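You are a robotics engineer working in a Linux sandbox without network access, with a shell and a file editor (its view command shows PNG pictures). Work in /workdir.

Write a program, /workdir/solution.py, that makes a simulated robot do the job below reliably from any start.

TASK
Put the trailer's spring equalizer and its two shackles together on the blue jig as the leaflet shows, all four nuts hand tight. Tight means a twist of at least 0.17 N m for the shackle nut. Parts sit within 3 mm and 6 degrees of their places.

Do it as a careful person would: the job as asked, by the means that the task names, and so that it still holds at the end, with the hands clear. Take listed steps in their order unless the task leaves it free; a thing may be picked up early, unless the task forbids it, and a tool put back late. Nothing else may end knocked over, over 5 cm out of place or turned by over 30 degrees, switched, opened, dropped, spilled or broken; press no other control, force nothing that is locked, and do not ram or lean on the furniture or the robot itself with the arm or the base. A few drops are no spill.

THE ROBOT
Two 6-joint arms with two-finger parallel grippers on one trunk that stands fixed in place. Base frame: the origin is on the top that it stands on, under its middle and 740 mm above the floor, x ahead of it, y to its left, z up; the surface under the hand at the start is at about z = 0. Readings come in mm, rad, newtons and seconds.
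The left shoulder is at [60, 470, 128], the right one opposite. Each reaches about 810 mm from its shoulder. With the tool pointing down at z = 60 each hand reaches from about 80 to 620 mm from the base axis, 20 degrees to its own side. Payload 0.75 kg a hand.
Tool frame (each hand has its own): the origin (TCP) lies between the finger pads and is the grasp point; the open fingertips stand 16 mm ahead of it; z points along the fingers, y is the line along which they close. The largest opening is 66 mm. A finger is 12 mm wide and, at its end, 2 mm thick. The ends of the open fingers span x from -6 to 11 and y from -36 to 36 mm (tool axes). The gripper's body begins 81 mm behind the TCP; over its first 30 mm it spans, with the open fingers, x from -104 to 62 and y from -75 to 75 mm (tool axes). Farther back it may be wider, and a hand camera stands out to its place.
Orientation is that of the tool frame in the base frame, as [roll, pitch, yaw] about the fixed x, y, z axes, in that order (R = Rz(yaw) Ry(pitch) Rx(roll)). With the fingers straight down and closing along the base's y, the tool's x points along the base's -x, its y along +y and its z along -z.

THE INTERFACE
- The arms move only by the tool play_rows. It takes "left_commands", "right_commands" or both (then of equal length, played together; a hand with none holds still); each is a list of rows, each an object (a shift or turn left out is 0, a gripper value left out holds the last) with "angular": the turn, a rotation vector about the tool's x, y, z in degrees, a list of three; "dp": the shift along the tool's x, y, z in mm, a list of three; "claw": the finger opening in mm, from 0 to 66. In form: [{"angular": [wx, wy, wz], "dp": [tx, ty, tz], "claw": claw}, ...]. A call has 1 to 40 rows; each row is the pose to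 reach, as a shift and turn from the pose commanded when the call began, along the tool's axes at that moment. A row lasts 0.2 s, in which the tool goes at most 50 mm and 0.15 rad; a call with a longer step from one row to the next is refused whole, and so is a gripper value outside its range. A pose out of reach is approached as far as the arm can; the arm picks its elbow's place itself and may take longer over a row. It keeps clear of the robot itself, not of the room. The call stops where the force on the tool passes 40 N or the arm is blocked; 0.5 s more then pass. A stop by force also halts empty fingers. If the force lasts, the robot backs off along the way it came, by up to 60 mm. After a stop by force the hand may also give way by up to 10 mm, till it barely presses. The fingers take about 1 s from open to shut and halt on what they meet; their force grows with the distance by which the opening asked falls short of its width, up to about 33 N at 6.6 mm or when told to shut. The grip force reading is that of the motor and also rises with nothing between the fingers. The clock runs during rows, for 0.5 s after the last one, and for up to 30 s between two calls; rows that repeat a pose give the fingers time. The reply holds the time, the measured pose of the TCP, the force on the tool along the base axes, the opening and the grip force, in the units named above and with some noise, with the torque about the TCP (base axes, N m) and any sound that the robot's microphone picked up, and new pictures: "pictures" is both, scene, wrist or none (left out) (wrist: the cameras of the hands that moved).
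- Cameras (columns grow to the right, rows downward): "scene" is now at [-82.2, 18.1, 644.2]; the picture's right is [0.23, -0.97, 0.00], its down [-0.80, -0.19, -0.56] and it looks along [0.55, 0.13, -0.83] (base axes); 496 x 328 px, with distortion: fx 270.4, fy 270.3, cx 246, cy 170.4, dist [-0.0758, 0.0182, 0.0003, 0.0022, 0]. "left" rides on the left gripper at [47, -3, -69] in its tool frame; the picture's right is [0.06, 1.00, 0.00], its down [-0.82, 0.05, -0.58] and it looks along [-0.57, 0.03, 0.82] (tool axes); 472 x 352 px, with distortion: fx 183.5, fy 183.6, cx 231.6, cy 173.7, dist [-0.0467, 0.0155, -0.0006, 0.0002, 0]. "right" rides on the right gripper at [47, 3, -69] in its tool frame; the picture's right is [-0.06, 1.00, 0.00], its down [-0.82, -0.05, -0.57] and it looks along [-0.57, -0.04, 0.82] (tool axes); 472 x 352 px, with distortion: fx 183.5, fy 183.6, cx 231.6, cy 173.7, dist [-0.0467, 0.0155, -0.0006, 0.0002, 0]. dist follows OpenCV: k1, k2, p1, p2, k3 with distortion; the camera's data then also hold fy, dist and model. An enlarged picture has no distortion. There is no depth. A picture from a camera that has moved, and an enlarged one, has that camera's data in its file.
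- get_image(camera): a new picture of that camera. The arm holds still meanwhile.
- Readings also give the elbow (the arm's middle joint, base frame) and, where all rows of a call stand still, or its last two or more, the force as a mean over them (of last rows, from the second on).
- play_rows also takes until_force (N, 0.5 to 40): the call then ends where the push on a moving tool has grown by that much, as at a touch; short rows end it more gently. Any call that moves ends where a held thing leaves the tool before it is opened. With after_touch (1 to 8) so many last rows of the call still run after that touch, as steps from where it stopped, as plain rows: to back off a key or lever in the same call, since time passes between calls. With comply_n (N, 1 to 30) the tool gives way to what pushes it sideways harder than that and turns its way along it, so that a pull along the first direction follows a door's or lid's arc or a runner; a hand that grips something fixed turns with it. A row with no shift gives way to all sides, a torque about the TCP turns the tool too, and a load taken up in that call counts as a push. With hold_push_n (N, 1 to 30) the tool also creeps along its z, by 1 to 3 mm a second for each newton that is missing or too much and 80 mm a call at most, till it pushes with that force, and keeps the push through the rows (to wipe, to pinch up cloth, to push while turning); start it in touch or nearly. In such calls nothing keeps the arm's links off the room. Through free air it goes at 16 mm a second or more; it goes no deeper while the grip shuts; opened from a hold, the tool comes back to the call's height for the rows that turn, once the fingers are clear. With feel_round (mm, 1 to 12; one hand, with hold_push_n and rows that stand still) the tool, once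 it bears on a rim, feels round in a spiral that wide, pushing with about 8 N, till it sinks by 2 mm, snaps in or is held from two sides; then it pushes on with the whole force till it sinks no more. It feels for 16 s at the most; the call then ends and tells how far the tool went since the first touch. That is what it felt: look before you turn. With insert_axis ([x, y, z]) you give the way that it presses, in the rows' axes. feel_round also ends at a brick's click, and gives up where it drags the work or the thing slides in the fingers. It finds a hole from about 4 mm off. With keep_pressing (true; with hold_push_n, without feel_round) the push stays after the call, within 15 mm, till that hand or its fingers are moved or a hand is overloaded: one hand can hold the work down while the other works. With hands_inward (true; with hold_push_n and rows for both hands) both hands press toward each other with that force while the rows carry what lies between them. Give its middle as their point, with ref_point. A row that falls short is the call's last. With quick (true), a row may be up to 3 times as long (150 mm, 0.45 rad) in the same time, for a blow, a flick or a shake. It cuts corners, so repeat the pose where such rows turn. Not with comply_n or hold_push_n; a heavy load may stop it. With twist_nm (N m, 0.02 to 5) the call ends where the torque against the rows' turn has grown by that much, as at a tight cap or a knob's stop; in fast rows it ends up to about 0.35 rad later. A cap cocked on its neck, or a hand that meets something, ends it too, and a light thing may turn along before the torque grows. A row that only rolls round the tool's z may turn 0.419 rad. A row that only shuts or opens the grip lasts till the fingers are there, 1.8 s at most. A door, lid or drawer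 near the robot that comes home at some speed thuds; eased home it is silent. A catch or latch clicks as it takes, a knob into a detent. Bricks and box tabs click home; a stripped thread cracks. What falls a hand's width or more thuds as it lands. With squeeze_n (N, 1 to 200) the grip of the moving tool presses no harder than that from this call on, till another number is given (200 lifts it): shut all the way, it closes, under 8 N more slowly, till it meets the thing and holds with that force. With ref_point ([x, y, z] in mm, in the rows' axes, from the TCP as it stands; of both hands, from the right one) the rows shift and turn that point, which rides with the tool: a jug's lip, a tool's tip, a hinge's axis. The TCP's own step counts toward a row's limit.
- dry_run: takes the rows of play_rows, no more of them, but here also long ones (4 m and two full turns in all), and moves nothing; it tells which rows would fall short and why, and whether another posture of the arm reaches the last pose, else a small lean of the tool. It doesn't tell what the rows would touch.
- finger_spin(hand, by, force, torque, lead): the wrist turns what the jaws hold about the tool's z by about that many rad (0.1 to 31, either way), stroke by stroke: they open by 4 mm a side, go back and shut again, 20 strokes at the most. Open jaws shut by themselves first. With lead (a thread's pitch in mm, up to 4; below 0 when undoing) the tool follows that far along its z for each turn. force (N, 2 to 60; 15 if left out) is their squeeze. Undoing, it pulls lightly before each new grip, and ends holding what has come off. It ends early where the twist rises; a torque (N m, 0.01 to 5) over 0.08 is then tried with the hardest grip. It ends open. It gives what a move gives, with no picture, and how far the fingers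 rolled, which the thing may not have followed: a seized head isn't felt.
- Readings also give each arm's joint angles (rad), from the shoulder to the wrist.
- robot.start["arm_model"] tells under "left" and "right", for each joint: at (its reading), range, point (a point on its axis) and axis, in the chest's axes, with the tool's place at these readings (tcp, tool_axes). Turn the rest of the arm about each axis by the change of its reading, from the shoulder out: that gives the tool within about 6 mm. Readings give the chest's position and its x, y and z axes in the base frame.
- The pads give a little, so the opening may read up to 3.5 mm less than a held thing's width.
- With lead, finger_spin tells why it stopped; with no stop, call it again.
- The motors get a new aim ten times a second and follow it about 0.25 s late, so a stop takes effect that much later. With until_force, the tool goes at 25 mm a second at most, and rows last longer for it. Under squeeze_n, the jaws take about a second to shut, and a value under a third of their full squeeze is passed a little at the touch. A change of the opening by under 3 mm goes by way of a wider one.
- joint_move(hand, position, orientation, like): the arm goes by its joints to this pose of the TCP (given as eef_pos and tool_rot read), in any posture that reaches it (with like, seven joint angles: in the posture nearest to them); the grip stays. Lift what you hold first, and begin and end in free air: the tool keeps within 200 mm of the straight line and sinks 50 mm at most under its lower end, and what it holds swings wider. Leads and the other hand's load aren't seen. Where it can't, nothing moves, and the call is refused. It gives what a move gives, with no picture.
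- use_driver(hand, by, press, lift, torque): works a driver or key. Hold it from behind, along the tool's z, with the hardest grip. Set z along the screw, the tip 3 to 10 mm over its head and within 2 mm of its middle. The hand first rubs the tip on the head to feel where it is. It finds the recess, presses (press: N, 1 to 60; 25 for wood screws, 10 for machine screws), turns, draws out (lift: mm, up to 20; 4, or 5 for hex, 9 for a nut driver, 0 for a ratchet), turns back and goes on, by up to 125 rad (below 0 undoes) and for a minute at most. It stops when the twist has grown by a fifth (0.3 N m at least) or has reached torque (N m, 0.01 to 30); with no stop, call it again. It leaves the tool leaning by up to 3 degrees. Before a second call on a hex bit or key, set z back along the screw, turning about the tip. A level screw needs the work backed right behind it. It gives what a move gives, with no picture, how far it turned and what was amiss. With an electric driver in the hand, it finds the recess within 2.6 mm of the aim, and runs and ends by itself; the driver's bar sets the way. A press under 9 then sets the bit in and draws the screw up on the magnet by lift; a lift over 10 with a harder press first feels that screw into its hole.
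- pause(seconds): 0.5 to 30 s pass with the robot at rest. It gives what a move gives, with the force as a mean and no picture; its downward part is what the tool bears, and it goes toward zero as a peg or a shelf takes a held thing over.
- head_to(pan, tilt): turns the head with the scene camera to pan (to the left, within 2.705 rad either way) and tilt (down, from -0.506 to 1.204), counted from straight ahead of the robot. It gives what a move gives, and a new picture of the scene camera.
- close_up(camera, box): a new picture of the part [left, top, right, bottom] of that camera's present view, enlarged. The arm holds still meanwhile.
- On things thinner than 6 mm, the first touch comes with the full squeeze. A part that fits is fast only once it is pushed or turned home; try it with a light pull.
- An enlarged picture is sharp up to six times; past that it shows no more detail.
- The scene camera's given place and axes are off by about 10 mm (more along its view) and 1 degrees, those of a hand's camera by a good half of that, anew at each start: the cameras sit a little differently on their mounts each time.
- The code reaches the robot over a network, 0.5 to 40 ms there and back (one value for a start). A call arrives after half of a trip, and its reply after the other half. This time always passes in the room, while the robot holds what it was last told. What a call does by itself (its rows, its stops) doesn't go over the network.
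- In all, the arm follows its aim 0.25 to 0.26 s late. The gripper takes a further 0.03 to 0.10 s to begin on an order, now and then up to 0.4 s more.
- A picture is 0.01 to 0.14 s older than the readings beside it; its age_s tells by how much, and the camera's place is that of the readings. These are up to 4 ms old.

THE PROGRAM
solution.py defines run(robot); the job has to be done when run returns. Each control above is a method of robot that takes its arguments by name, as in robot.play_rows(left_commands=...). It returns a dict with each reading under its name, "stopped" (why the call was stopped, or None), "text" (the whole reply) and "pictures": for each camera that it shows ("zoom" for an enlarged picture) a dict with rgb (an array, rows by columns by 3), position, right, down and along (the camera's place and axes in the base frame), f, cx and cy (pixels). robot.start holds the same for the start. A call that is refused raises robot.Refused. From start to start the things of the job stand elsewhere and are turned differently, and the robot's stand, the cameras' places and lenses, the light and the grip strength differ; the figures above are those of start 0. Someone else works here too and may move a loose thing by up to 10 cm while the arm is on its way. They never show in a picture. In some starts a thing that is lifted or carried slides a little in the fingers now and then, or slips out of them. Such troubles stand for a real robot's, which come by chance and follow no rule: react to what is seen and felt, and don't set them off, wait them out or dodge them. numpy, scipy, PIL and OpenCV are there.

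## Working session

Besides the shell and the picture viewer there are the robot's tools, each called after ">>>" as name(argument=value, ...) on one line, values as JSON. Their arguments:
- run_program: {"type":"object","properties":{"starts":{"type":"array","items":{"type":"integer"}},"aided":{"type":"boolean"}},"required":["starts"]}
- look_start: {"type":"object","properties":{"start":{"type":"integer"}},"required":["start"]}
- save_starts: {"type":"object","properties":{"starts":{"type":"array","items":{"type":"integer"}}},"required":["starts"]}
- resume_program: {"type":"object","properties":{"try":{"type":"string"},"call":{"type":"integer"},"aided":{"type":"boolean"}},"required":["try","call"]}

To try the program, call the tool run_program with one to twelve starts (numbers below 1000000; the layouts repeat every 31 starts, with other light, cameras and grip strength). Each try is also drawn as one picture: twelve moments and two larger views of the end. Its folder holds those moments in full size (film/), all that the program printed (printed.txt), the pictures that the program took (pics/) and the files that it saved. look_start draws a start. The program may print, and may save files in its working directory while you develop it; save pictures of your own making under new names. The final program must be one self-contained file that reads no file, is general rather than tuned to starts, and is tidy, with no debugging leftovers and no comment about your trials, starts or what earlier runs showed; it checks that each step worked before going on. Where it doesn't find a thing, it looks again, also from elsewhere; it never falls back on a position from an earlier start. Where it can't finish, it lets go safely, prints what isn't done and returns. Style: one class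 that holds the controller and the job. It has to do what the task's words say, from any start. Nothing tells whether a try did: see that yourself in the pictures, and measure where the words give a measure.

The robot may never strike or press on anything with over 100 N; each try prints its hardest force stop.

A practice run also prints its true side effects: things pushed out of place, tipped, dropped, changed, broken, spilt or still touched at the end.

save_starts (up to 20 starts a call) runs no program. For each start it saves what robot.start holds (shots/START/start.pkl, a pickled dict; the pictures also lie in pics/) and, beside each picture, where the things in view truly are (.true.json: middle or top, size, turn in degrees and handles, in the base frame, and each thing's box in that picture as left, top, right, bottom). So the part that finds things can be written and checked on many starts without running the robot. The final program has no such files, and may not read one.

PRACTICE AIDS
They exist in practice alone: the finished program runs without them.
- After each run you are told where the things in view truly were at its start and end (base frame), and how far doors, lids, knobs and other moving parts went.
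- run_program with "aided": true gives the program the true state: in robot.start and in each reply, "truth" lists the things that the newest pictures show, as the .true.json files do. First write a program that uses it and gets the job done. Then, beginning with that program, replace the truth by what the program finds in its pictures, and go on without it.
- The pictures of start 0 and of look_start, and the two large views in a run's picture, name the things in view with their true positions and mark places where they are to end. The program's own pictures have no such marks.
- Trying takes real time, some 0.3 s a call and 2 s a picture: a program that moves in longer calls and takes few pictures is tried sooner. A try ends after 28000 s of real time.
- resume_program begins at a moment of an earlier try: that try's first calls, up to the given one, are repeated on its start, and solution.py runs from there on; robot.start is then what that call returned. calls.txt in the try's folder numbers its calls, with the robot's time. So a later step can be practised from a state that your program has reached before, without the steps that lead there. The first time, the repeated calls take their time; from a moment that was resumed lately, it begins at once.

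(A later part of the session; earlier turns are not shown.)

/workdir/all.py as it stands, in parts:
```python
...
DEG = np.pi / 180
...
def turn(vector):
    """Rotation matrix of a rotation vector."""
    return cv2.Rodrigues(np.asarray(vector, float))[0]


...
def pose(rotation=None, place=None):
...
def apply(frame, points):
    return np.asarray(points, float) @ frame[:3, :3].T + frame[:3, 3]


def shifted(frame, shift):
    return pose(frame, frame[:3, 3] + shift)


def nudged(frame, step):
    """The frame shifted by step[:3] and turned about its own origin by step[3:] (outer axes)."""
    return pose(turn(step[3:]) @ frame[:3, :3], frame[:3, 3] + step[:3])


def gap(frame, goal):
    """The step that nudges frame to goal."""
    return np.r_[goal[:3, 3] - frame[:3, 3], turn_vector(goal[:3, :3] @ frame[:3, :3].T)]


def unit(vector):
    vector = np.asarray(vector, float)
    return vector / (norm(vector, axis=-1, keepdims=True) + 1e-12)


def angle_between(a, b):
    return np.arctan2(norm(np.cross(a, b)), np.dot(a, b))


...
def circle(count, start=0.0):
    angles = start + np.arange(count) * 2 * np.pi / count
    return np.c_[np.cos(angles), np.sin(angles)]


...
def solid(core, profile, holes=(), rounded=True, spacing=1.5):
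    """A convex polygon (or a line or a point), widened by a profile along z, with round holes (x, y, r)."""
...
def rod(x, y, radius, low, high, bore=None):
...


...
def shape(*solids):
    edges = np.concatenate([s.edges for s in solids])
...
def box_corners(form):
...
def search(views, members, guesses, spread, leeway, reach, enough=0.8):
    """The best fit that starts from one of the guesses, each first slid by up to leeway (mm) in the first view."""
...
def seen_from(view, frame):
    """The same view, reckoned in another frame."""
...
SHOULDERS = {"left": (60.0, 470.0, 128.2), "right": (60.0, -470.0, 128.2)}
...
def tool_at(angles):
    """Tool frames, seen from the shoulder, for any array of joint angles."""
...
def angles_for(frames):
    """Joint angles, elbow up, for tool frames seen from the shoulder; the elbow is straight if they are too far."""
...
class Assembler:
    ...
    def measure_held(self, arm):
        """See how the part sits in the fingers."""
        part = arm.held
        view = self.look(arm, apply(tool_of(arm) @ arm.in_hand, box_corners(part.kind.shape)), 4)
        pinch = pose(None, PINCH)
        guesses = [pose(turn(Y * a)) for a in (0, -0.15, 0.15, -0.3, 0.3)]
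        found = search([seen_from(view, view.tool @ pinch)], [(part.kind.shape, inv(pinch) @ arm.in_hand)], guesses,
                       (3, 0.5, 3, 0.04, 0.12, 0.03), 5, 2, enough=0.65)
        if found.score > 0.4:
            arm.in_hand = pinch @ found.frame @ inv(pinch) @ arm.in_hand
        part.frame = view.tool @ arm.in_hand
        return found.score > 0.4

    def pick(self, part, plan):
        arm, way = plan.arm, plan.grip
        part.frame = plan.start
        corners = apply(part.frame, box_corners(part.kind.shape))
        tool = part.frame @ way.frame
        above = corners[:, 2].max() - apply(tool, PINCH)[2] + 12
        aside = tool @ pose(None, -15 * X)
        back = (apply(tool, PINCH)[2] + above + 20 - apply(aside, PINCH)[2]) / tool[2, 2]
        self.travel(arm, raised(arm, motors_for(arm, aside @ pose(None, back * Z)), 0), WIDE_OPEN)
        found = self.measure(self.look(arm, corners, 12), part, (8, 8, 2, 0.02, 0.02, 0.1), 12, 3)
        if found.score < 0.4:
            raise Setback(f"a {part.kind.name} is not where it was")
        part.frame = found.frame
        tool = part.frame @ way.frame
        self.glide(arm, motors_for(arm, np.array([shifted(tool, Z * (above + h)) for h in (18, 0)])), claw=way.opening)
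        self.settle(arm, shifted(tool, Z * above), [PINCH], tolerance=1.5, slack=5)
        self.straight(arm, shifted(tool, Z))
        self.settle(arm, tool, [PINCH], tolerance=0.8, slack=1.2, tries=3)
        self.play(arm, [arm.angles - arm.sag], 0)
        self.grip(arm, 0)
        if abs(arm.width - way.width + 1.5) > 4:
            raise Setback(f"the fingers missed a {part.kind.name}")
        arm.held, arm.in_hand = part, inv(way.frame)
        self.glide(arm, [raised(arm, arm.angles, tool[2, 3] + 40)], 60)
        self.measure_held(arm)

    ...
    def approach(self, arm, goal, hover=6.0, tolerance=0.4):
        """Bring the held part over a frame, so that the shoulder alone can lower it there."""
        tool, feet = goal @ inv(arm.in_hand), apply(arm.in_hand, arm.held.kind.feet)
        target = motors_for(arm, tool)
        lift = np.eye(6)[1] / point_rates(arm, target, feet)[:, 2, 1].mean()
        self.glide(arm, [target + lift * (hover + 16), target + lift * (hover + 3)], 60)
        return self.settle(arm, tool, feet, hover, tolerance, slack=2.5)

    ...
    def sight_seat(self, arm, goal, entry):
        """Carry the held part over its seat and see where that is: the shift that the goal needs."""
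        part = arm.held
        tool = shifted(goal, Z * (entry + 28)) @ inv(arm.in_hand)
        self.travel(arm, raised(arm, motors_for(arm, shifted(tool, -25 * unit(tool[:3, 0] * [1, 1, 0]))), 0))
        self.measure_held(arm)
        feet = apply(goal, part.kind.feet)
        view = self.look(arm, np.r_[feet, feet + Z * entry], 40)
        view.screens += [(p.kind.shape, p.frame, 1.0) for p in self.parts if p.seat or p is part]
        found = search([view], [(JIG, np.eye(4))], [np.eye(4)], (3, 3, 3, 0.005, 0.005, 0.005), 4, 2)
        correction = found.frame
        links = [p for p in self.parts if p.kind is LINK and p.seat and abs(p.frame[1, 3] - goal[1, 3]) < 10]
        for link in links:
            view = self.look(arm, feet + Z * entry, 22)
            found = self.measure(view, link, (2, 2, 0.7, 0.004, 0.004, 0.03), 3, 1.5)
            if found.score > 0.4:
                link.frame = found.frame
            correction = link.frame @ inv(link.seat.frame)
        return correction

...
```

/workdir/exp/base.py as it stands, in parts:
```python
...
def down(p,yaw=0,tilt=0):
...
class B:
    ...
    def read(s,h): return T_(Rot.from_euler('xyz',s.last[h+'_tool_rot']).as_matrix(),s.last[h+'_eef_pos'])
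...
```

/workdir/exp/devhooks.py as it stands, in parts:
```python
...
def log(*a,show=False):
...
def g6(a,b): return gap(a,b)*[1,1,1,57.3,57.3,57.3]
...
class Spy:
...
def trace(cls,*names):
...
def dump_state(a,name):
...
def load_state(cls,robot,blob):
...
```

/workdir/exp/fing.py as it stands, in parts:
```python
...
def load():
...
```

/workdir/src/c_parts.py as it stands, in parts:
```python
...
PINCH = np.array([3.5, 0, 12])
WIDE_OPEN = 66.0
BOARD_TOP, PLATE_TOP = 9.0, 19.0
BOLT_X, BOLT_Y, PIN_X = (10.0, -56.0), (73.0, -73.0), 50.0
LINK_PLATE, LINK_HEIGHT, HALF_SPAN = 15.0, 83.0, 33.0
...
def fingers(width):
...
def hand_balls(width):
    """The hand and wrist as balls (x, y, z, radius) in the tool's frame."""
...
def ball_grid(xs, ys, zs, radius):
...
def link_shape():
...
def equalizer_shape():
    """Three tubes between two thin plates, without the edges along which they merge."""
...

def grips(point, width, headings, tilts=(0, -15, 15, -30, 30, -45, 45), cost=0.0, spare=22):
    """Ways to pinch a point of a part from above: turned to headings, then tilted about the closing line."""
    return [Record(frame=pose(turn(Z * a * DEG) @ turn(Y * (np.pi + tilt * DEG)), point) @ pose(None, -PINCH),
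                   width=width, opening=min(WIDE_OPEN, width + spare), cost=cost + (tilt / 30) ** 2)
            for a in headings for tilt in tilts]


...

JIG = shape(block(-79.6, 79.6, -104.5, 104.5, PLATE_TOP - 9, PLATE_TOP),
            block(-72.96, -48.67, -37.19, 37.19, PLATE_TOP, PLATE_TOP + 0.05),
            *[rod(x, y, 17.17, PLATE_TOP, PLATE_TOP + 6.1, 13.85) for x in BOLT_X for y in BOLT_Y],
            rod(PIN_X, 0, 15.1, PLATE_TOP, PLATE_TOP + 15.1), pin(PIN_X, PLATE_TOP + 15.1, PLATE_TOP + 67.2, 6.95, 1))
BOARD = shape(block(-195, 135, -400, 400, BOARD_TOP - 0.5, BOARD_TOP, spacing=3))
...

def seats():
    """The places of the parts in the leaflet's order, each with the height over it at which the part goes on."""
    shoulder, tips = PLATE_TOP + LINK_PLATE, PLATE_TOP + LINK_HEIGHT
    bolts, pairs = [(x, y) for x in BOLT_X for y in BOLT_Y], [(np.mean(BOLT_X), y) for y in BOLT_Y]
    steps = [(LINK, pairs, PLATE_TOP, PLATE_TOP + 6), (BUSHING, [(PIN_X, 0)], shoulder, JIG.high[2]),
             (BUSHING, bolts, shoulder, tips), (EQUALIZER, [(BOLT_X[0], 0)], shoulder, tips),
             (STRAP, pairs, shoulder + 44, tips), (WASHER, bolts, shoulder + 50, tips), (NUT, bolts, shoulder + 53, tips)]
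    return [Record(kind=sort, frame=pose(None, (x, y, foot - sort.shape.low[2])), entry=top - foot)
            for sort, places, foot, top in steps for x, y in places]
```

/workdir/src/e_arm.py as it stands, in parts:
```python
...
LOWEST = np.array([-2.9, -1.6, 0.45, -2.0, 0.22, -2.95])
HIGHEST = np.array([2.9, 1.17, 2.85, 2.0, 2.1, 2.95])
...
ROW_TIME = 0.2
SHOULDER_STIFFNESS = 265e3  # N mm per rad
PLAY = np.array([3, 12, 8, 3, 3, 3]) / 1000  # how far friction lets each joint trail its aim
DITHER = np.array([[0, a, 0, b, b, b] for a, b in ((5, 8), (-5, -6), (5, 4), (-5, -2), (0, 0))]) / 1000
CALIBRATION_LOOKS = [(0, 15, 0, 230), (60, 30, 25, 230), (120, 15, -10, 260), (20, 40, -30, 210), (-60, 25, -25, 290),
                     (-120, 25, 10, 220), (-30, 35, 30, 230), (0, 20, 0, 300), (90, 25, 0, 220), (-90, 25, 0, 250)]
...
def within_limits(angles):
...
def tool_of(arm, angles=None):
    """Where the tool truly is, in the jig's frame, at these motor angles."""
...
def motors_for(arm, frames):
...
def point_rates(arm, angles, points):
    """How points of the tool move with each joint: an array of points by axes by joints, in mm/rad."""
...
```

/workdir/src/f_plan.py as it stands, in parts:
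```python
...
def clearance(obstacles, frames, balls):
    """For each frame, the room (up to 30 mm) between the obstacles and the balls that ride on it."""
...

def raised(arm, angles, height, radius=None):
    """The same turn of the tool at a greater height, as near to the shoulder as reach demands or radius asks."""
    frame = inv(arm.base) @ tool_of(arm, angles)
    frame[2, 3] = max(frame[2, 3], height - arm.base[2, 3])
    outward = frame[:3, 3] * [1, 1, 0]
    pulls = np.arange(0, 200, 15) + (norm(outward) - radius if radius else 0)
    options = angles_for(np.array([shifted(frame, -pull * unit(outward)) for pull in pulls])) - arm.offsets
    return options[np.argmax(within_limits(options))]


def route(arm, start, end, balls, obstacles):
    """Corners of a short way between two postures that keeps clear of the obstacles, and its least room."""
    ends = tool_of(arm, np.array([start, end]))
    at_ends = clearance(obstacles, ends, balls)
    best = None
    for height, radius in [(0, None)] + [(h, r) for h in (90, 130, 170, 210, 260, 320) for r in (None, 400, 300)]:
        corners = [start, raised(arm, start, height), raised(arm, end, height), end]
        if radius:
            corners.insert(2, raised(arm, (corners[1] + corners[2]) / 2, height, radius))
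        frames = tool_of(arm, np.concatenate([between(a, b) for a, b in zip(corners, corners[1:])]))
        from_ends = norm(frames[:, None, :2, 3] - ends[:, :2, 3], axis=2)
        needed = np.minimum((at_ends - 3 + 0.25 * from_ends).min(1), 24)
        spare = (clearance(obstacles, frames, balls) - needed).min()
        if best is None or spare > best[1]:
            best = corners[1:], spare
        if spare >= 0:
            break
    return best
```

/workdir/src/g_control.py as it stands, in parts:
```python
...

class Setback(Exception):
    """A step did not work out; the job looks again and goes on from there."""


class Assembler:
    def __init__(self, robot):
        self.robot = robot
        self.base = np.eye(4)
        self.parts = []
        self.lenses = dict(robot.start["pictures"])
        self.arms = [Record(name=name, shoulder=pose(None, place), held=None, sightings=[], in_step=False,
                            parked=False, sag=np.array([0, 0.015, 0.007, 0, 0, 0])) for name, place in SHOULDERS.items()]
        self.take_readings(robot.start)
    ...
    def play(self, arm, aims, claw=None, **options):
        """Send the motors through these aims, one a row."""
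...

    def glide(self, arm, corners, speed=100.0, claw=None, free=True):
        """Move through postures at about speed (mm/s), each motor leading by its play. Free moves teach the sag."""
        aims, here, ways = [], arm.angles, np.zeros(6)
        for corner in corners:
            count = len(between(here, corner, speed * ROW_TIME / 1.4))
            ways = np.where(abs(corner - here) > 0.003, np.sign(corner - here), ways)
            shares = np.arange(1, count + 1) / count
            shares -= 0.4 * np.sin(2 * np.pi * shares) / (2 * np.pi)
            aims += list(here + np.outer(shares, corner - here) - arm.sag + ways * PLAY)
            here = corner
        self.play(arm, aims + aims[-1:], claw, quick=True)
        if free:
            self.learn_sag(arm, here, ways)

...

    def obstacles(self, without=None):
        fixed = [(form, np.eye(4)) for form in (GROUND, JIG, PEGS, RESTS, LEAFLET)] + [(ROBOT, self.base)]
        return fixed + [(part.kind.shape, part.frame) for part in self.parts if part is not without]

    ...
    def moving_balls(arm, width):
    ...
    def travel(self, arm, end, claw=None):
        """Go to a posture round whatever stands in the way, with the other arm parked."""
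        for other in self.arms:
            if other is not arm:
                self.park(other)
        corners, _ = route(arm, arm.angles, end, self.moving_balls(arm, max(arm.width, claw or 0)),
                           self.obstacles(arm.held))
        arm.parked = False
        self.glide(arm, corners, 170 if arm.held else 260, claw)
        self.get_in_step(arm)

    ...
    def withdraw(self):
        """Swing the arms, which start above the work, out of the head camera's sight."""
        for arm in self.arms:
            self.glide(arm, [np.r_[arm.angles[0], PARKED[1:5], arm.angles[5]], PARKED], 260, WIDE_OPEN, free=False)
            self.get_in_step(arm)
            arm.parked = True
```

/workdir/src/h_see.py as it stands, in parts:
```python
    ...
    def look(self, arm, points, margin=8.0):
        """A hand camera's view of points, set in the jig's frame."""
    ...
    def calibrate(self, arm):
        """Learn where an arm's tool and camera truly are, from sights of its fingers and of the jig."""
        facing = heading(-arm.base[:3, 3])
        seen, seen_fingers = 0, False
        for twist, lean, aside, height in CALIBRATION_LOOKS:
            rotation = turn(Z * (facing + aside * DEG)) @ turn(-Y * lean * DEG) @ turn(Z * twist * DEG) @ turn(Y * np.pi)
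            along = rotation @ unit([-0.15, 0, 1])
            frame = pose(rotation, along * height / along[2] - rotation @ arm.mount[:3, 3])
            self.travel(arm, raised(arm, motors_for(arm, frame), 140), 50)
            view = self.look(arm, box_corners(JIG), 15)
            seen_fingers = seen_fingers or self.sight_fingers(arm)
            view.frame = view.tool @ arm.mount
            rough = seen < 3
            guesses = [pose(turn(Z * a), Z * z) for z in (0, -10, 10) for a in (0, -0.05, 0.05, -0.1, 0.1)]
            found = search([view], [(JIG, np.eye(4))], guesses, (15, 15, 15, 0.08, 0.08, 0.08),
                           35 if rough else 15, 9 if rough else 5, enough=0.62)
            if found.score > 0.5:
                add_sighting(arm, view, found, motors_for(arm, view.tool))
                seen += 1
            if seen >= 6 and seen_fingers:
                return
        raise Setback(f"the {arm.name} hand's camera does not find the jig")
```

```bash
cd /workdir && cut -c1-150 runs/013_start7/log.txt | sed -n 1,48p; echo; cut -c1-170 runs/014_start7/log.txt | head -30
```

```text
   1  406.0 STATE equalizer
   1  406.0 no plan equalizer
   1  406.0 STATE strap
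   1  406.0 PLAN strap right [  55.0 -240.0   22.0] tilt 45.00 6.91
   2  413.0  travel calls 1 ->  l [-77.2 453.9 266.2] w 65.90 F [11.0 -0.8  5.0] sag [-3 19 10 -1 -1 -3]
   3  418.2 travel calls 2 ->  r [   0.5 -240.0   63.6] w 65.90 F [ 0.7  1.1  4.5] sag [-2 11  7  5 -1 -3]
   4  418.2 fit#0 measure<pick 0.88 275 [ 0.5  0.5  0.2 -0.1 -0.1  0.1] cpu 0.05
   5  421.2 settle calls 0 -> 0.62 r [  54.5 -241.2   36.5] w 54.00 F [ 0.6  1.6  4.2] sag [-2 12  9  2  0 -1]
   6  422.3 straight calls 1 ->  r [  55.1 -240.8   23.6] w 54.00 F [ 1.4  1.0  5.2] sag [-2 14  7  1  3  0]
   9  426.9 settle calls 3 -> 0.51 r [  54.0 -240.6   22.4] w 54.00 F [ 0.4 -2.7  0.4] sag [-2 14  7  4  1 -2]
  11  428.9 grip calls 1 ->  r [  54.3 -240.0   22.8] w 30.70 F [-0.4  1.4  0.7] sag [-2 14  7  4  1 -2]
  13  431.4 fit#1 measure_held<pick 0.91 231 [-1.0  0.1  0.4 -0.3  0.0 -0.2] cpu 0.03
  13  431.4 STATE held
  15  442.4 travel calls 2 ->  r [-50.4  73.5 127.6] w 30.70 F [ -5.9 -27.1  -4.8] sag [  3  23   8   2   3   3]
  16  442.4 fit#2 measure_held<sight_seat 0.85 237 [ 0.0  0.0  0.0 -0.1 -0.1 -0.0] cpu 0.03
  17  442.4 fit#3 sight_seat<put_on 0.68 187 [ 1.1  0.1 -0.5 -0.0  0.1  0.1] cpu 0.08
  18  442.4 fit#4 measure<sight_seat 0.63 19 [ 0.3  0.4 -0.0 -0.0  0.0  0.2] cpu 0.05
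  25  453.6 settle calls 6 -> 0.23 r [-22.9  74.1 114.1] w 30.70 F [  3.6  12.2   2.4] sag [  1  20  21   5   0   4]
  26  455.3 lower calls 1 ->  r [-23.4  74.3 102.4] w 30.70 F [-1.5 -5.2  3.2] sag [  1  20  21   5   0   4]
  27  456.6 straight calls 1 ->  r [-23.3  74.8  83.3] w 30.70 F [  3.0  13.0   3.2] sag [  1  20  21   5   0   4]
  29  459.4  straight calls 1 ->  r [-22.8  76.6 124.7] w 41.80 F [ -5.3 -20.3  -4.2] sag [  1  20  21   5   0   4]
  29  459.4 release calls 2 ->  r [-22.8  76.6 124.7] w 41.80 F [ -5.3 -20.3  -4.2] sag [  1  20  21   5   0   4]
  30  460.6 straight calls 1 ->  r [-36.6  76.8 102.1] w 65.90 F [ 7.8 28.5 -0.4] sag [  1  20  21   5   0   4]
  31  460.6 fit#5 measure<put_on 0.94 134 [ 0.4  0.8 -0.7 -0.1  0.2  0.0] cpu 0.06
  31  460.6 DONE strap [-0.1  1.6  0.1  0.1 -0.1  0.8] (array([-23.0,  75.0,  81.0]), -89.0, 0)
  31  460.6 STATE strap
  31  460.6 PLAN strap right [  55.0 -175.0   22.0] tilt 0.00 1.67
  33  471.8 travel calls 2 ->  r [  73.9 -174.3   62.8] w 65.90 F [ 2.7  2.4  5.4] sag [  0  15  10   1   0   2]
  34  471.8 fit#6 measure<pick 0.88 262 [-0.1  0.2  0.3  0.1 -0.1 -0.0] cpu 0.07
  35  473.9 settle calls 0 -> 0.76 r [  53.9 -174.6   34.6] w 53.60 F [ 4.7  3.0  3.9] sag [  1  21   9   2   1   1]
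  36  474.8 straight calls 1 ->  r [  55.3 -174.2   25.7] w 53.60 F [ 2.3  2.6  5.0] sag [ 1 18  6  2  3 -1]
  39  479.3 settle calls 3 -> 0.73 r [  55.5 -174.9   21.7] w 53.60 F [-0.6  0.6 -0.8] sag [ 1 17 10  0 -2  0]
  41  481.3 grip calls 1 ->  r [  55.6 -174.7   21.8] w 30.70 F [-5.5 -3.5 -0.4] sag [ 1 17 10  0 -2  0]
  43  483.0 fit#7 measure_held<pick 0.84 241 [ 0.8 -0.0 -0.1  0.2  0.2 -0.1] cpu 0.03
  43  483.0 STATE held
  45  495.5 travel calls 2 ->  r [  2.7 -73.0 132.1] w 30.70 F [-15.7 -19.5  -7.6] sag [ 2 18 12  0 -4  1]
  46  495.5 fit#8 measure_held<sight_seat 0.84 237 [-0.0 -0.0 -0.0  0.3 -0.0  0.0] cpu 0.04
  47  495.5 fit#9 sight_seat<put_on 0.87 207 [ 0.1  0.4  0.2  0.0  0.0  0.1] cpu 0.07
  48  495.5 fit#10 measure<sight_seat 0.76 128 [ 0.9  0.7  0.5 -0.0  0.0 -0.4] cpu 0.05
  56  512.0 settle calls 7 -> 0.60 r [-21.7 -71.5 108.5] w 30.70 F [-1.3 -2.8 -2.9] sag [ 0 20 13 -1 -2  0]
  60  515.6 lower calls 4 ->  r [-22.1 -71.7  97.6] w 30.70 F [ -8.4 -11.1  -2.5] sag [ 0 20 13 -1 -2  0]
  61  516.7 straight calls 1 ->  r [-22.3 -71.4  83.6] w 30.70 F [ 4.7  7.4  2.6] sag [ 0 20 13 -1 -2  0]
  63  519.4  straight calls 1 ->  r [-21.7 -70.7 118.9] w 41.80 F [ 0.3 -1.7 -7.0] sag [ 0 20 13 -1 -2  0]
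  63  519.4 release calls 2 ->  r [-21.7 -70.7 118.9] w 41.80 F [ 0.3 -1.7 -7.0] sag [ 0 20 13 -1 -2  0]
  64  520.6 straight calls 1 ->  r [ -1.8 -70.5 121.1] w 65.90 F [-15.6 -18.4  -5.9] sag [ 0 20 13 -1 -2  0]
  65  520.6 fit#11 measure<put_on 0.95 142 [ 0.3  0.2 -0.6  0.1  0.2 -0.0] cpu 0.05
  65  520.6 DONE strap [ 0.1  1.5  0.2  0.1 -0.1  0.0] (array([-23.0, -72.0,  81.0]), -90.0, 0)
  65  520.6 STATE washer

   1  406.0 STATE equalizer
   1  406.0 PLAN equalizer left [  16.3  147.0   31.0] tilt 15.00 4.07
   2  410.8 travel calls 1 ->  l [-10.6 156.8  85.8] w 65.90 F [ 1.0 -2.9  5.1] sag [ 1 15  5 -4  2  2]
   3  410.8 fit#0 measure<pick 0.91 305 [ 0.4 -0.1 -0.5 -0.2 -0.1 -0.2] cpu 0.08
   4  412.8 settle calls 0 -> 0.25 l [  16.1  157.4   64.8] w 52.20 F [ 1.6 -3.3  5.4] sag [ 0 16  2 -4  5  0]
   5  414.0 straight calls 1 ->  l [  17.1  157.3   47.6] w 52.20 F [-0.4 -0.8  7.2] sag [ 0 12  7 -1  0  0]
   8  418.5 settle calls 3 -> 1.11 l [  17.5  156.9   46.9] w 52.20 F [ 0.5 -1.4  4.8] sag [ 0  7  7  3  0  7]
  10  420.6 grip calls 1 ->  l [  17.8  156.8   47.0] w 42.90 F [-5.2  6.4  2.6] sag [ 0  7  7  3  0  7]
  12  422.5 fit#1 measure_held<pick 0.87 231 [-1.5  0.4  0.8  0.2 -0.2 -0.6] cpu 0.07
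  12  422.5 STATE held
  14  435.1 travel calls 2 ->  l [  21.7   23.6  153.6] w 42.90 F [-16.7  18.1 -13.7] sag [-2 32  7  2  2  2]
  15  435.1 fit#2 measure_held<sight_seat 0.89 231 [-0.0  0.1 -0.0 -0.4 -0.1 -0.0] cpu 0.06
  16  435.1 fit#3 sight_seat<put_on 0.90 171 [-0.5 -0.2 -0.9  0.1 -0.1  0.1] cpu 0.09
  20  442.1    ! play_rows stopped in row 4 (left hand): the force on the tool passed its limit at 40 N (the readings are from after the stop); the commanded pose is now 
  20  442.1 9, in play
    raise Setback(f"the {arm.name} arm stopped: {reply['stopped'] or 'out of reach'}")
<run_path>.Setback: the left arm stopped: stopped in row 4 (left hand): the force on the tool passed its limit at 40 N (the readings are from after the stop); the command
```

```bash
cd /workdir && cat > exp/fric.py <<'E'
from dev import *
def jac(q): return np.array([gap(tool_at(q),tool_at(q+1e-5*e))/1e-5 for e in np.eye(6)])*[.001,.001,.001,1,1,1]
if __name__=='__main__':
  for d in ('011_start4','012_start7','013_start7','014_start7'):
    L=pickle.load(open(f'runs/{d}/replies.pkl','rb'))
    for h in SHOULDERS:
        T=[]
        for n,k,r in L:
            if h+'_commands' in k:
                q=angles_for(pose(Rotation.from_euler('xyz',r[h+'_tool_rot']).as_matrix(),np.array(r[h+'_eef_pos'])-SHOULDERS[h]))
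                T.append(jac(q)@np.r_[r[h+'_ft_force'],r[h+'_ft_torque']])
        if T: print(d,h,np.percentile(T,3,0),np.percentile(T,97,0))
  fr=np.array([.15,3.,2.,.08,.15,.08]); S=np.array(list(product((-1,1),repeat=6)))*fr
  for z in (25,110):
    for tilt in (-30,0,5,15,30,45):
        row=[]
        for r in (200,300,400,450,500,530,560,580,620,660):
            q=angles_for(pose(turn(-Y*tilt*DEG)@turn(Y*np.pi),(r,0,z-128)))
            row.append('%3d(%.2f,%.1f)'%(norm((S@inv(jac(q)).T)[:,:3],axis=1).max(),q[2],q[4]) if q[2]>.3 else '   -    ')
        print(z,tilt,' '.join(row))
E
./py exp/fric.py; ./py exp/calls.py runs/014_start7 left 12 20
```

```text
011_start4 left [-0.62 -2.13 -3.64 -0.37 -2.4  -0.08] [0.85 3.63 5.3  0.36 3.83 0.03]
011_start4 right [-0.59 -1.79 -3.82 -0.5  -2.3  -0.07] [0.89 1.84 4.94 0.48 2.95 0.05]
012_start7 left [-0.75 -2.7  -4.04 -0.32 -3.01 -0.07] [1.05 3.68 5.91 0.34 4.84 0.07]
012_start7 right [-0.58 -2.52 -4.16 -0.27 -2.77 -0.06] [0.79 4.27 5.93 0.42 3.9  0.05]
013_start7 left [-0.21  0.08 -3.41 -0.01 -2.42 -0.  ] [-0.21  0.08 -3.41 -0.01 -2.42 -0.  ]
013_start7 right [-2.61 -2.9  -5.45 -0.34 -3.48 -0.05] [1.93 3.55 5.54 0.42 4.87 0.1 ]
014_start7 left [-0.58 -2.78 -2.3  -0.28 -0.49 -0.03] [0.61 6.6  8.   0.55 4.47 0.13]
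25 -30  16(2.27,1.3)  17(1.87,1.4)  21(1.37,1.6)  29(1.03,1.8) 149(0.35,2.1)    -        -        -        -        -    
25 0  18(2.59,0.8)  16(2.24,0.8)  17(1.84,1.0)  19(1.61,1.1)  22(1.34,1.2)  26(1.15,1.3)  34(0.90,1.4)  49(0.68,1.5)    -        -    
25 5  19(2.64,0.7)  16(2.31,0.7)  17(1.92,0.9)  18(1.70,0.9)  20(1.44,1.1)  23(1.26,1.1)  28(1.05,1.2)  35(0.88,1.3)    -        -    
25 15  21(2.76,0.5)  17(2.44,0.5)  16(2.07,0.6)  17(1.86,0.7)  18(1.63,0.8)  20(1.47,0.8)  23(1.30,0.9)  25(1.17,1.0)  37(0.83,1.1)    -    
25 30  28(2.93,0.2)  19(2.62,0.1)  16(2.27,0.2)  16(2.08,0.3)  17(1.87,0.4)  18(1.73,0.4)  19(1.59,0.5)  20(1.48,0.5)  24(1.24,0.7)  32(0.94,0.8)
25 45  47(3.11,0.2)  22(2.79,0.3)  17(2.45,0.2)  16(2.26,0.1)  17(2.06,0.1) 154(1.94,0.0)  18(1.80,0.1)  18(1.71,0.1)  20(1.51,0.2)  23(1.27,0.3)
110 -30  16(2.16,1.6)  17(1.76,1.7)  23(1.25,1.9)  35(0.87,2.0)    -        -        -        -        -        -    
110 0  17(2.41,1.2)  16(2.10,1.1)  18(1.71,1.2)  20(1.48,1.3)  25(1.19,1.4)  31(0.98,1.5)  50(0.67,1.6)    -        -        -    
110 5  17(2.46,1.1)  16(2.16,1.1)  17(1.79,1.1)  19(1.57,1.2)  23(1.30,1.3)  27(1.11,1.4)  35(0.87,1.5)  53(0.64,1.6)    -        -    
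110 15  18(2.56,1.0)  16(2.29,0.9)  16(1.94,0.9)  18(1.74,0.9)  20(1.50,1.0)  22(1.34,1.1)  26(1.15,1.2)  30(1.01,1.2)  61(0.58,1.4)    -    
110 30  20(2.72,0.8)  17(2.48,0.5)  16(2.15,0.5)  16(1.97,0.6)  17(1.76,0.6)  18(1.63,0.7)  20(1.48,0.7)  21(1.37,0.8)  26(1.12,0.9)  41(0.77,1.0)
110 45  26(2.88,0.5)  20(2.66,0.2)  17(2.35,0.1)  16(2.18,0.2)  16(1.98,0.2)  17(1.86,0.2)  18(1.73,0.3)  18(1.63,0.3)  21(1.43,0.4)  25(1.19,0.5)
13 play_r 40 [367.7, 127.4, 193.9] q [ -802   219  1415   -89  1319 -1322] F [-10.8, 12.4, -12.2] tau [ 0.14  4.21  7.31  0.48  3.35  0.03] 42.9 32.3
14 play_r 16 [425.4, 40.8, 164.3] q [ -805   627   873  -172  1443 -2374] F [-16.7, 18.1, -13.7] tau [-0.48  6.45  8.49  0.61  4.98  0.02] 42.9 32.4
17 play_r 7 [423.3, 16.4, 159.2] q [ -839   660   841  -168  1387 -2405] F [-9.3, 11.4, -7.2] tau [-0.12  4.11  5.40  0.34  3.59 -0.03] 42.9 32.2
18 play_r 5 [423.4, 16.8, 152.1] q [ -838   674   836  -168  1394 -2403] F [3.6, -3.0, -4.5] tau [ 0.46  3.12  1.15  0.33 -0.29  0.02] 42.9 32.2
19 play_r 8 [423.6, 17.0, 151.7] q [ -837   672   842  -170  1389 -2404] F [-8.7, 10.4, -12.5] tau [-0.10  6.61  6.37  0.36  2.88 -0.03] 42.9 32.1
20 play_r 8 [422.9, 20.1, 148.9] q [ -836   674   845  -164  1401 -2393] F [-12.1, 14.5, -9.8] tau [-0.15  4.93  6.36  0.34  3.76  0.01] 42.9 32.1
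```

```bash
cd /workdir && cp -r src src_v1 && python3 - <<'E'
import re
def sub(path, old, new):
    s=open(path).read(); assert s.count(old)==1,(path,old,s.count(old)); open(path,'w').write(s.replace(old,new))
def between(path, a, b, new):
    s=open(path).read(); i=s.index(a); j=s.index(b,i) if b else len(s); open(path,'w').write(s[:i]+new+s[j:])
g='src/g_control.py'
between(g,'class Setback','class Assembler','')
between(g,'    def glide','    def obstacles','''    def glide(self, arm, corners, speed=100.0, claw=None, learning=0.7):
        """Move through postures at about speed (mm/s), each motor leading by its play, and learn how they sag."""
        aims, here, ways = [], arm.angles, np.zeros(6)
        for corner in corners:
            count = len(between(here, corner, speed * ROW_TIME / 1.4))
            ways = np.where(abs(corner - here) > 0.0015, np.sign(corner - here), ways)
            shares = np.arange(1, count + 1) / count
            shares -= 0.4 * np.sin(2 * np.pi * shares) / (2 * np.pi)
            aims += list(here + np.outer(shares, corner - here) - arm.sag + ways * PLAY)
            here = corner
        self.play(arm, aims + [aims[-1], here - arm.sag], claw, quick=True)
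        moved = np.r_[ways[0], max(ways[1], 0), ways[2:]] != 0
        arm.sag = np.clip(arm.sag + learning * moved * (arm.angles - here), -0.06, 0.08)

    def settle(self, arm, goal, points, hover, tolerance=0.8, tries=5):
        """Work the joints through their friction till points of the tool hover over their places in the goal frame.

        They hover so that lowering the shoulder, which disturbs no other joint, brings them home.
        Returns the sideways miss that is left.
        """
        target = motors_for(arm, goal)
        rates = point_rates(arm, target, points)
        rise = rates[:, 2].mean(0)
        sideways = (rates[:, :2] - rates[:, :2, 1:2] * rise / rise[1]).reshape(-1, 6)
        wrist = np.r_[sideways[:, 3:], 12 * np.eye(3)]
        for attempt in range(tries + 1):
            off = arm.angles - target
            miss = norm((sideways @ off).reshape(-1, 2), axis=1).max()
            if attempt == tries or (miss < tolerance and rise @ off > 0 and abs(np.delete(off, 1)).max() < 0.02):
                return miss
            wanted = np.where(abs(off) > [0.003, np.inf, 0.008, 0, 0, 0], 0, off)
            wanted[3:] = np.linalg.lstsq(wrist, np.r_[-sideways[:, :3] @ wanted[:3], 0, 0, 0], rcond=None)[0]
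            if rise @ wanted < hover / 2:
                wanted[1] += (hover + 3 - rise @ wanted) / rise[1]
            self.glide(arm, [target + wanted], 40, learning=0.5)

    def lower(self, arm, depth, push=5.0, enough=0.8):
        """Lower the tool by the shoulder alone till it is nearly that much deeper or presses with about push (N)."""
        floor = tool_of(arm)[2, 3] - depth
        lever = -point_rates(arm, arm.angles, [PINCH])[0, 2, 1]
        strain = push * lever / SHOULDER_STIFFNESS
        for extra in (0, 0.4, 1.0):
            left = (tool_of(arm)[2, 3] - floor) / lever
            if left * lever < enough:
                break
            end = arm.aim.copy()
            end[1] = max(end[1], arm.angles[1] - arm.sag[1] + PLAY[1] + min(left + extra * strain, max(left, strain)))
            self.play(arm, np.linspace(arm.aim, end, 2 + int((end - arm.aim)[1] * lever / 5))[1:])

    def straight(self, arm, goal, speed=60.0, claw=None, learning=0.7):
        """Move the tool to a frame along a straight line."""
        start = tool_of(arm)
        step = gap(start, goal)
        count = int(norm(step[:3]) / (speed * ROW_TIME)) + 1
        frames = np.array([nudged(start, step * share) for share in np.arange(1, count + 1) / count])
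        self.glide(arm, np.clip(motors_for(arm, frames), LOWEST - 0.04, HIGHEST + 0.04), 400, claw, learning)

    def grip(self, arm, claw, **options):
        """Open or shut the fingers while the arm relaxes where it is."""
        self.play(arm, [arm.angles - arm.sag], claw, **options)
        if claw == 0 or abs(arm.width - claw) > 2:
            self.play(arm, [arm.aim], claw)

''')
s=open(g).read().replace('Setback','RuntimeError').replace('free=False','learning=0').replace('170 if arm.held else 260','arm.held.kind.speed if arm.held else 340'); open(g,'w').write(s)
h='src/h_see.py'; s=open(h).read().replace('Setback','RuntimeError'); open(h,'w').write(s)
between('src/e_arm.py','DITHER =','CALIBRATION_LOOKS','')
c='src/c_parts.py'
between(c,'def grips','JIG = shape','''def grips(point, width, headings, tilts=(0, 15, 30, 38, 45, 53), cost=0.0, spare=22, final=True):
    """Ways to pinch a point of a part from above: turned to headings, then tilted about the closing line.

    A grip that isn't final only serves to stand the part somewhere else.
    """
    return [Record(frame=pose(turn(Z * a * DEG) @ turn(Y * (np.pi + tilt * DEG)), point) @ pose(None, -PINCH),
                   width=width, opening=width + spare, cost=cost + (tilt / 30) ** 2, final=final)
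            for a in headings for tilt in sorted({*tilts, *np.negative(tilts)})]


def kind(name, form, balls, holes, turns, two_sided, ways, drop=0.0, speed=300.0):
    """A kind of part. It looks the same after each of so many turns about z and, if two sided, upside down.

    It is carried at speed and let go at the height drop over its seat.
    """
    symmetries = [pose(turn(Z * 2 * np.pi * k / turns) @ turn(X * np.pi * flip))
                  for flip in range(1 + two_sided) for k in range(turns)]
    return Record(name=name, shape=form, balls=balls, symmetries=np.array(symmetries), grips=ways, drop=drop,
                  speed=speed, feet=np.array([(x, y, form.low[2]) for x, y in holes]))


ENDS = [(-HALF_SPAN, 0), (HALF_SPAN, 0)]
LINK = kind("link", link_shape(),
            np.r_[ball_grid((-33, 0, 33), [0], [14], 16), ball_grid((-33, 33), [0], (36, 50, 63, 76), 8)],
            ENDS, 2, False, grips((HALF_SPAN, 0, 62), 14, (90, 270)), speed=220)
BUSHING = kind("bushing", shape(rod(0, 0, 11, -22, 22, 7.5)), ball_grid([0], [0], (-12, 0, 12), 12),
               [(0, 0)], 24, True, grips((0, 0, 8), 22, [0]))
EQUALIZER = kind("equalizer", equalizer_shape(),
                 np.r_[ball_grid([0], np.linspace(-73, 73, 7), (-8, 8), 17), ball_grid([20], (-36, 36), (-8, 8), 17),
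                       ball_grid([40], [0], (-8, 8), 17)],
                 [(0, BOLT_Y[0]), (0, BOLT_Y[1]), (PIN_X - BOLT_X[0], 0)], 1, True,
                 grips((10, 0, 15), 43, (90, 270), (0, 8, 15), spare=9), drop=25, speed=170)
STRAP = kind("strap", shape(solid(ENDS, [(16, -3), (16, 3)], [(x, y, 7.6) for x, y in ENDS])),
             ball_grid((-42, -21, 0, 21, 42), (-10, 10), [0], 5), ENDS, 2, True,
             grips((0, 0, 0), 32, [0], (0, 15, 30)) + grips((0, 0, 2), 32, [0], (0, 15), cost=3))
WASHER = kind("washer", shape(rod(0, 0, 14.5, -1.5, 1.5, 8.0)), ball_grid((-8, 8), (-8, 8), [0], 4), [(0, 0)], 24, True,
              grips((0, 0, 0), 29, [0], (0, 8, 15, 30)) + grips((0, 0, 2.5), 29, [0], (0, 8), cost=3))
NUT = kind("nut", shape(solid(12.7 * circle(6), [(0, -6), (0, 6)], [(0, 0, 7.4)], rounded=False, spacing=1.0)),
           ball_grid((-5, 5), (-5, 5), [0], 7), [(0, 0)], 6, True,
           grips((-PINCH[0], 0, 0.5), 22, [0], [0]) + grips((0, 0, 1), 22, [0], final=False)
           + grips((0, 0, 1), 25, [90], (38, 45, 53), cost=2, final=False))

''')
sub(c,"return [Record(kind=sort, frame=pose(None, (x, y, foot - sort.shape.low[2])), entry=top - foot)","return [Record(kind=sort, frame=pose(None, (x, y, foot - sort.shape.low[2])), entry=top - foot, final=True)")
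sub(c,"def seats():",'''def level(place):
    """The height of what lies under a place: the jig's plate, the board or the table."""
    return max([0.0] + [top for form, top in ((JIG, PLATE_TOP), (BOARD, BOARD_TOP))
                        if (form.low[:2] < place[:2]).all() and (place[:2] < form.high[:2]).all()])


def seats():''')
E
cat > src/i_handle.py <<'E'

    # ------------------------------------------------------------ choosing grips

    def effort(self, arm, part, tools, lift, opening):
        """How awkward it is to come down from lift (mm) to each of some tool frames; endless if impossible."""
        low, high = motors_for(arm, tools), motors_for(arm, pose(None, Z * lift) @ tools)
        possible = within_limits(low) & within_limits(high) & (tools[:, 2, 2] < -0.55)
        costs = np.full(len(tools), np.inf)
        if possible.any():
            room = clearance(self.obstacles(part), tools[possible], hand_balls(round(opening)))
            costs[possible] = np.where(room > 2, 12 / np.maximum(room, 2), np.inf)
        roll = abs(low[:, 5])
        return (costs + 4 * np.maximum(0, 0.9 - high[:, 2]) + 3 * np.maximum(0, 0.5 - low[:, 4])
                + 0.15 * roll + 3 * np.maximum(0, roll - 2.4) + 40 * tools[:, 2, 1] ** 2)

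    def landing(self, arm, part, seat, grip_frame, width):
        """The easiest frame in which a part that is held like this comes to a seat, and the effort."""
        across = np.cross(unit((seat.frame[:3, 3] - arm.base[:3, 3]) * [1, 1, 0]), Z)
        drop = part.kind.drop * seat.final
        for lean in np.arange(0, 6.5, 1.5) if part.kind is NUT and seat.final else [0]:
            goals = nudged(seat.frame, np.r_[0, 0, 0, across * lean * DEG]) @ part.kind.symmetries
            costs = self.effort(arm, part, pose(None, Z * drop) @ goals @ grip_frame, seat.entry - drop + 12, width + 10)
            if np.isfinite(costs).any():
                break
        return goals[costs.argmin()], costs.min() + lean

    def takings(self, part, frame):
        """For each hand and grip that can take the part from a frame: the easiest of the part's likenesses."""
        starts, options = frame @ part.kind.symmetries, []
        for arm, grip in product(self.arms, part.kind.grips):
            costs = self.effort(arm, part, starts @ grip.frame, 45, grip.opening)
            if np.isfinite(costs).any():
                options.append(Record(part=part, arm=arm, grip=grip, start=starts[costs.argmin()],
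                                      cost=costs.min() + grip.cost))
        return sorted(options, key=lambda option: option.cost)

    def plan(self, takings, seat):
        """The easiest way to bring a part to a seat with one of these takings; its cost is endless if there is none."""
        best = Record(cost=np.inf)
        for taking in takings:
            if taking.cost < best.cost and (taking.grip.final or not seat.final):
                cost = taking.cost + self.landing(taking.arm, taking.part, seat, taking.grip.frame, taking.grip.width)[1]
                if cost < best.cost:
                    best = Record(**{**vars(taking), "cost": cost, "seat": seat})
        return best

    # ------------------------------------------------------------ taking

    def screens(self, part):
        """The parts that may hide some of this one."""
        return [(other.kind.shape, other.frame, 0.5) for other in self.parts
                if other is not part and norm(other.frame[:3, 3] - part.frame[:3, 3]) < 170]

    def measure(self, view, part, spread, leeway, reach=2.0, guesses=(np.eye(4),)):
        """Fit a part that is not in a hand to a view, near where it is believed to be (spread in the jig's axes)."""
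        anchor = pose(None, part.frame[:3, 3])
        local = seen_from(Record(**{**vars(view), "screens": view.screens + self.screens(part)}), anchor)
        found = search([local], [(part.kind.shape, pose(part.frame))], guesses, spread, leeway, reach)
        found.frame = anchor @ found.frame @ pose(part.frame)
        return found

    def measure_held(self, arm):
        """See how the part sits in the fingers."""
        part = arm.held
        part.frame = tool_of(arm) @ arm.in_hand
        view = self.look(arm, apply(part.frame, box_corners(part.kind.shape)), 6)
        view.screens += self.screens(part)
        pinch = pose(None, PINCH)
        guesses = [pose(turn(Y * a)) for a in (0, -0.15, 0.15, -0.3, 0.3)]
        found = search([seen_from(view, view.tool @ pinch)], [(part.kind.shape, inv(pinch) @ arm.in_hand)], guesses,
                       (3, 0.5, 3, 0.04, 0.12, 0.03), 5, 2, enough=0.65)
        if found.score > 0.4:
            arm.in_hand = pinch @ found.frame @ inv(pinch) @ arm.in_hand
        part.frame = view.tool @ arm.in_hand
        return found.score > 0.4

    def clear_above(self, arm, tool, width):
        """The posture for a tool frame, raised till the hand has room there."""
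        heights = tool[2, 3] + np.arange(0, 120, 10)
        postures = np.array([raised(arm, tool, height) for height in heights])
        room = clearance(self.obstacles(arm.held), tool_of(arm, postures), self.moving_balls(arm, width))
        return postures[np.argmax(np.minimum(room, 14))]

    def pick(self, plan):
        arm, part, way = plan.arm, plan.part, plan.grip
        part.frame = plan.start
        corners = apply(part.frame, box_corners(part.kind.shape))
        tool = part.frame @ way.frame
        above = corners[:, 2].max() - apply(tool, PINCH)[2] + 12
        aside = tool @ pose(None, -15 * X)
        back = (apply(tool, PINCH)[2] + above + 20 - apply(aside, PINCH)[2]) / tool[2, 2]
        self.travel(arm, self.clear_above(arm, aside @ pose(None, back * Z), WIDE_OPEN), WIDE_OPEN)
        found = self.measure(self.look(arm, corners, 12), part, (8, 8, 4, 0.02, 0.02, 0.1), 12, 3)
        if found.score < 0.4:
            raise RuntimeError(f"a {part.kind.name} is not where it was")
        part.frame = found.frame
        tool = part.frame @ way.frame
        self.glide(arm, motors_for(arm, np.array([shifted(tool, Z * (above + h)) for h in (18, 0)])), 130, way.opening)
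        snug = way.opening - way.width < 15
        self.settle(arm, shifted(tool, Z * (above - 6)), [PINCH], 5, 0.8 if snug else 3.0)
        self.straight(arm, shifted(tool, Z * 3.5))
        self.settle(arm, tool, [PINCH], 2, 1.0, 0 if snug else 3)
        self.lower(arm, tool_of(arm)[2, 3] - tool[2, 3], 3)
        self.grip(arm, 0)
        if abs(arm.width - way.width + 1) > 3:
            raise RuntimeError(f"the fingers missed a {part.kind.name}")
        arm.held, arm.in_hand = part, inv(way.frame)
        self.glide(arm, [raised(arm, tool_of(arm), tool[2, 3] + 40)], 70)
        self.measure_held(arm)

    # ------------------------------------------------------------ putting

    def approach(self, arm, goal, tolerance, hover=6.0):
        """Bring the held part over a frame, so that the shoulder alone can lower it there."""
        tool, feet = goal @ inv(arm.in_hand), apply(arm.in_hand, arm.held.kind.feet)
        target = motors_for(arm, tool)
        lift = np.eye(6)[1] / point_rates(arm, target, feet)[:, 2, 1].mean()
        height = self.heights_over(arm, goal).min()
        if height > 15:
            self.glide(arm, [target + lift * (hover + 14), target + lift * (hover + 1)], 70)
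        else:
            self.glide(arm, [arm.angles + lift * max(0, hover + 4 - height), target + lift * hover], 40, learning=0.4)
        return self.settle(arm, tool, feet, hover, tolerance)

    @staticmethod
    def heights_over(arm, goal):
        """How far each foot of the held part is over its place in a frame."""
        feet = arm.held.kind.feet
        return (apply(tool_of(arm) @ arm.in_hand, feet) - apply(goal, feet))[:, 2]

    def slip_over(self, arm, rim, tolerance, scatter):
        """Lower the held part past a rim that it meets in this frame; where it lands on top, try beside that."""
        for offset in scatter * np.r_[np.zeros((2, 2)), circle(4), 1.7 * circle(4, np.pi / 4)]:
            self.approach(arm, shifted(rim, np.r_[offset, 0]), tolerance)
            self.lower(arm, self.heights_over(arm, rim).mean() + 7, enough=3)
            self.measure_held(arm)
            if self.heights_over(arm, rim).max() < -2.5:
                return
        raise RuntimeError(f"a {arm.held.kind.name} does not go on")

    def release(self, arm, frame):
        """Let go of the held part, which is then in this frame, and lift the fingers over everything near."""
        part = arm.held
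        self.grip(arm, arm.width + (9 if part.kind is EQUALIZER else 12))
        arm.held, part.frame = None, frame
        top = max(apply(place, box_corners(form))[:, 2].max() for form, place, _ in self.screens(part) + [(part.kind.shape, frame, 0)])
        self.straight(arm, shifted(tool_of(arm), Z * (top + 18 - apply(tool_of(arm), PINCH)[2])), learning=0)

    def sight_seat(self, arm, goal, entry):
        """Carry the held part over its seat and see where that is: the shift that the goal needs."""
        part = arm.held
        tool = shifted(goal, Z * (entry + 28)) @ inv(arm.in_hand)
        self.travel(arm, self.clear_above(arm, shifted(tool, -25 * unit(tool[:3, 0] * [1, 1, 0])), arm.width))
        self.measure_held(arm)
        feet = apply(goal, part.kind.feet)
        view = self.look(arm, np.r_[feet, feet + Z * entry], 40)
        view.screens += [(p.kind.shape, p.frame, 1.0) for p in self.parts if p.seat or p is part]
        found = search([view], [(JIG, np.eye(4))], [np.eye(4)], (3, 3, 3, 0.005, 0.005, 0.005), 4, 2)
        correction = found.frame
        links = [p for p in self.parts if p.kind is LINK and p.seat and abs(p.frame[1, 3] - goal[1, 3]) < 10]
        for link in links:
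            view = self.look(arm, feet + Z * entry, 22)
            found = self.measure(view, link, (2, 2, 0.7, 0.004, 0.004, 0.03), 3, 1.5)
            if found.score > 0.4:
                link.frame = found.frame
            correction = link.frame @ inv(link.seat.frame)
        return correction

    def put_on(self, arm, seat):
        part = arm.held
        aimed, _ = self.landing(arm, part, seat, inv(arm.in_hand), arm.width)
        goal = self.sight_seat(arm, aimed, seat.entry) @ aimed
        self.slip_over(arm, shifted(goal, Z * seat.entry), 2.0 if part.kind is EQUALIZER else 0.8, 1.5)
        if part.kind is EQUALIZER:
            self.straight(arm, shifted(goal, Z * 54) @ inv(arm.in_hand), 30)
            self.slip_over(arm, shifted(goal, Z * 44), 0.7, 1.0)
        self.straight(arm, shifted(goal, Z * part.kind.drop) @ inv(arm.in_hand), 40, learning=0)
        self.release(arm, goal @ inv(aimed) @ seat.frame)
        tool = tool_of(arm)
        self.glide(arm, [raised(arm, shifted(tool, -20 * unit(tool[:3, 0] * [1, 1, 0])), 0)], claw=WIDE_OPEN)
        found = self.measure(self.look(arm, apply(part.frame, box_corners(part.kind.shape))), part,
                             (2, 2, 2, 0.02, 0.02, 0.03), 3)
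        part.frame = found.frame
E
python3 - <<'E'
p='/workdir/src/f_plan.py'; s=open(p).read()
s=s.replace('''def raised(arm, angles, height, radius=None):
    """The same turn of the tool at a greater height, as near to the shoulder as reach demands or radius asks."""
    frame = inv(arm.base) @ tool_of(arm, angles)''','''def raised(arm, tool, height, radius=None):
    """The posture for a tool frame at no less than a height, as near to the shoulder as reach demands or radius asks."""
    frame = inv(arm.base) @ tool''').replace('raised(arm, start, height), raised(arm, end, height)','raised(arm, ends[0], height), raised(arm, ends[1], height)').replace('raised(arm, (corners[1] + corners[2]) / 2,','raised(arm, tool_of(arm, (corners[1] + corners[2]) / 2),')
open(p,'w').write(s)
p='/workdir/src/h_see.py'; s=open(p).read(); s=s.replace('raised(arm, motors_for(arm, frame), 140)','raised(arm, frame, 140)'); open(p,'w').write(s)
E
cat > edit.py <<'E'
def sub(path, old, new):
    path='/workdir/'+path; s=open(path).read(); assert s.count(old)==1,(path,old,s.count(old)); open(path,'w').write(s.replace(old,new))
def between(path, a, b, new):
    path='/workdir/'+path; s=open(path).read(); i=s.index(a); j=s.index(b,i) if b else len(s); open(path,'w').write(s[:i]+new+s[j:])
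E
cat > exp/t2.py <<'E'
trace(Assembler,'settle','lower','straight','travel','grip','calibrate','release','slip_over')
def run(robot):
    robot=Spy(robot); a=load_state(Assembler,robot,BLOB); J=np.array([405,15,0])
    try:
        for seat in a.seats[7:15]:
            dump_state(a,seat.kind.name)
            plan=min([a.plan(a.takings(p,p.frame),seat) for p in a.parts if p.kind is seat.kind and not p.seat],key=lambda x:x.cost); part=plan.part
            log('PLAN',part.kind.name,plan.arm.name,part.frame[:3,3],'tilt',angle_between(plan.grip.frame[:3,2],-Z)/DEG,plan.cost)
            a.pick(plan); dump_state(a,'held')
            if part.kind is NUT: break
            a.put_on(plan.arm,seat); part.seat=seat
            tr=[t for t in STATE.last['truth'] if part.kind.name in t['name']]; t=min(tr,key=lambda t:norm(t['centre']-J-seat.frame[:3,3])) if tr else None
            log('DONE',part.kind.name,g6(seat.frame,part.frame),t and (t['centre']-J,t['yaw'],t['tilt']),show=True)
        arm=plan.arm; aimed,_=a.landing(arm,part,seat,inv(arm.in_hand),arm.width)
        goals=aimed@NUT.symmetries[:6]; q=motors_for(arm,goals@inv(arm.in_hand)); aimed=goals[np.argmin(np.where(within_limits(q),q[:,5],9))]
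        goal=a.sight_seat(arm,aimed,seat.entry)@aimed; rim=shifted(goal,Z*seat.entry)
        a.approach(arm,rim,0.6); dump_state(a,'over'); log('inhand',arm.in_hand[:3,3],arm.in_hand[:3,2]/DEG,goal[:3,3],show=True)
        def rep(n):
            a.measure_held(arm); tr=min([t for t in STATE.last['truth'] if 'nut' in t['name']],key=lambda t:norm(t['centre']-J-seat.frame[:3,3]))
            log(n,a.heights_over(arm,goal),'roll',arm.angles[5],'lag',(arm.aim-arm.angles)*1000,'M',arm.torque[2],'w',arm.width,tr['centre']-J,tr['tilt'],show=True)
        a.lower(arm,a.heights_over(arm,rim).mean()+5,4); rep('landed')
        for k in range(3):
            end=arm.aim.copy(); end[5]+=(2.9-end[5])/(3-k); a.play(arm,np.linspace(arm.aim,end,7)[1:],quick=True); rep('spun')
        dump_state(a,'end')
    except Exception: log(traceback.format_exc()[-400:],show=True)
    pickle.dump(robot.replies,open('replies.pkl','wb'))
E
python3 build.py exp/t2.py runs/012_start7/state/227.pkl
```

```text
(no output)
```

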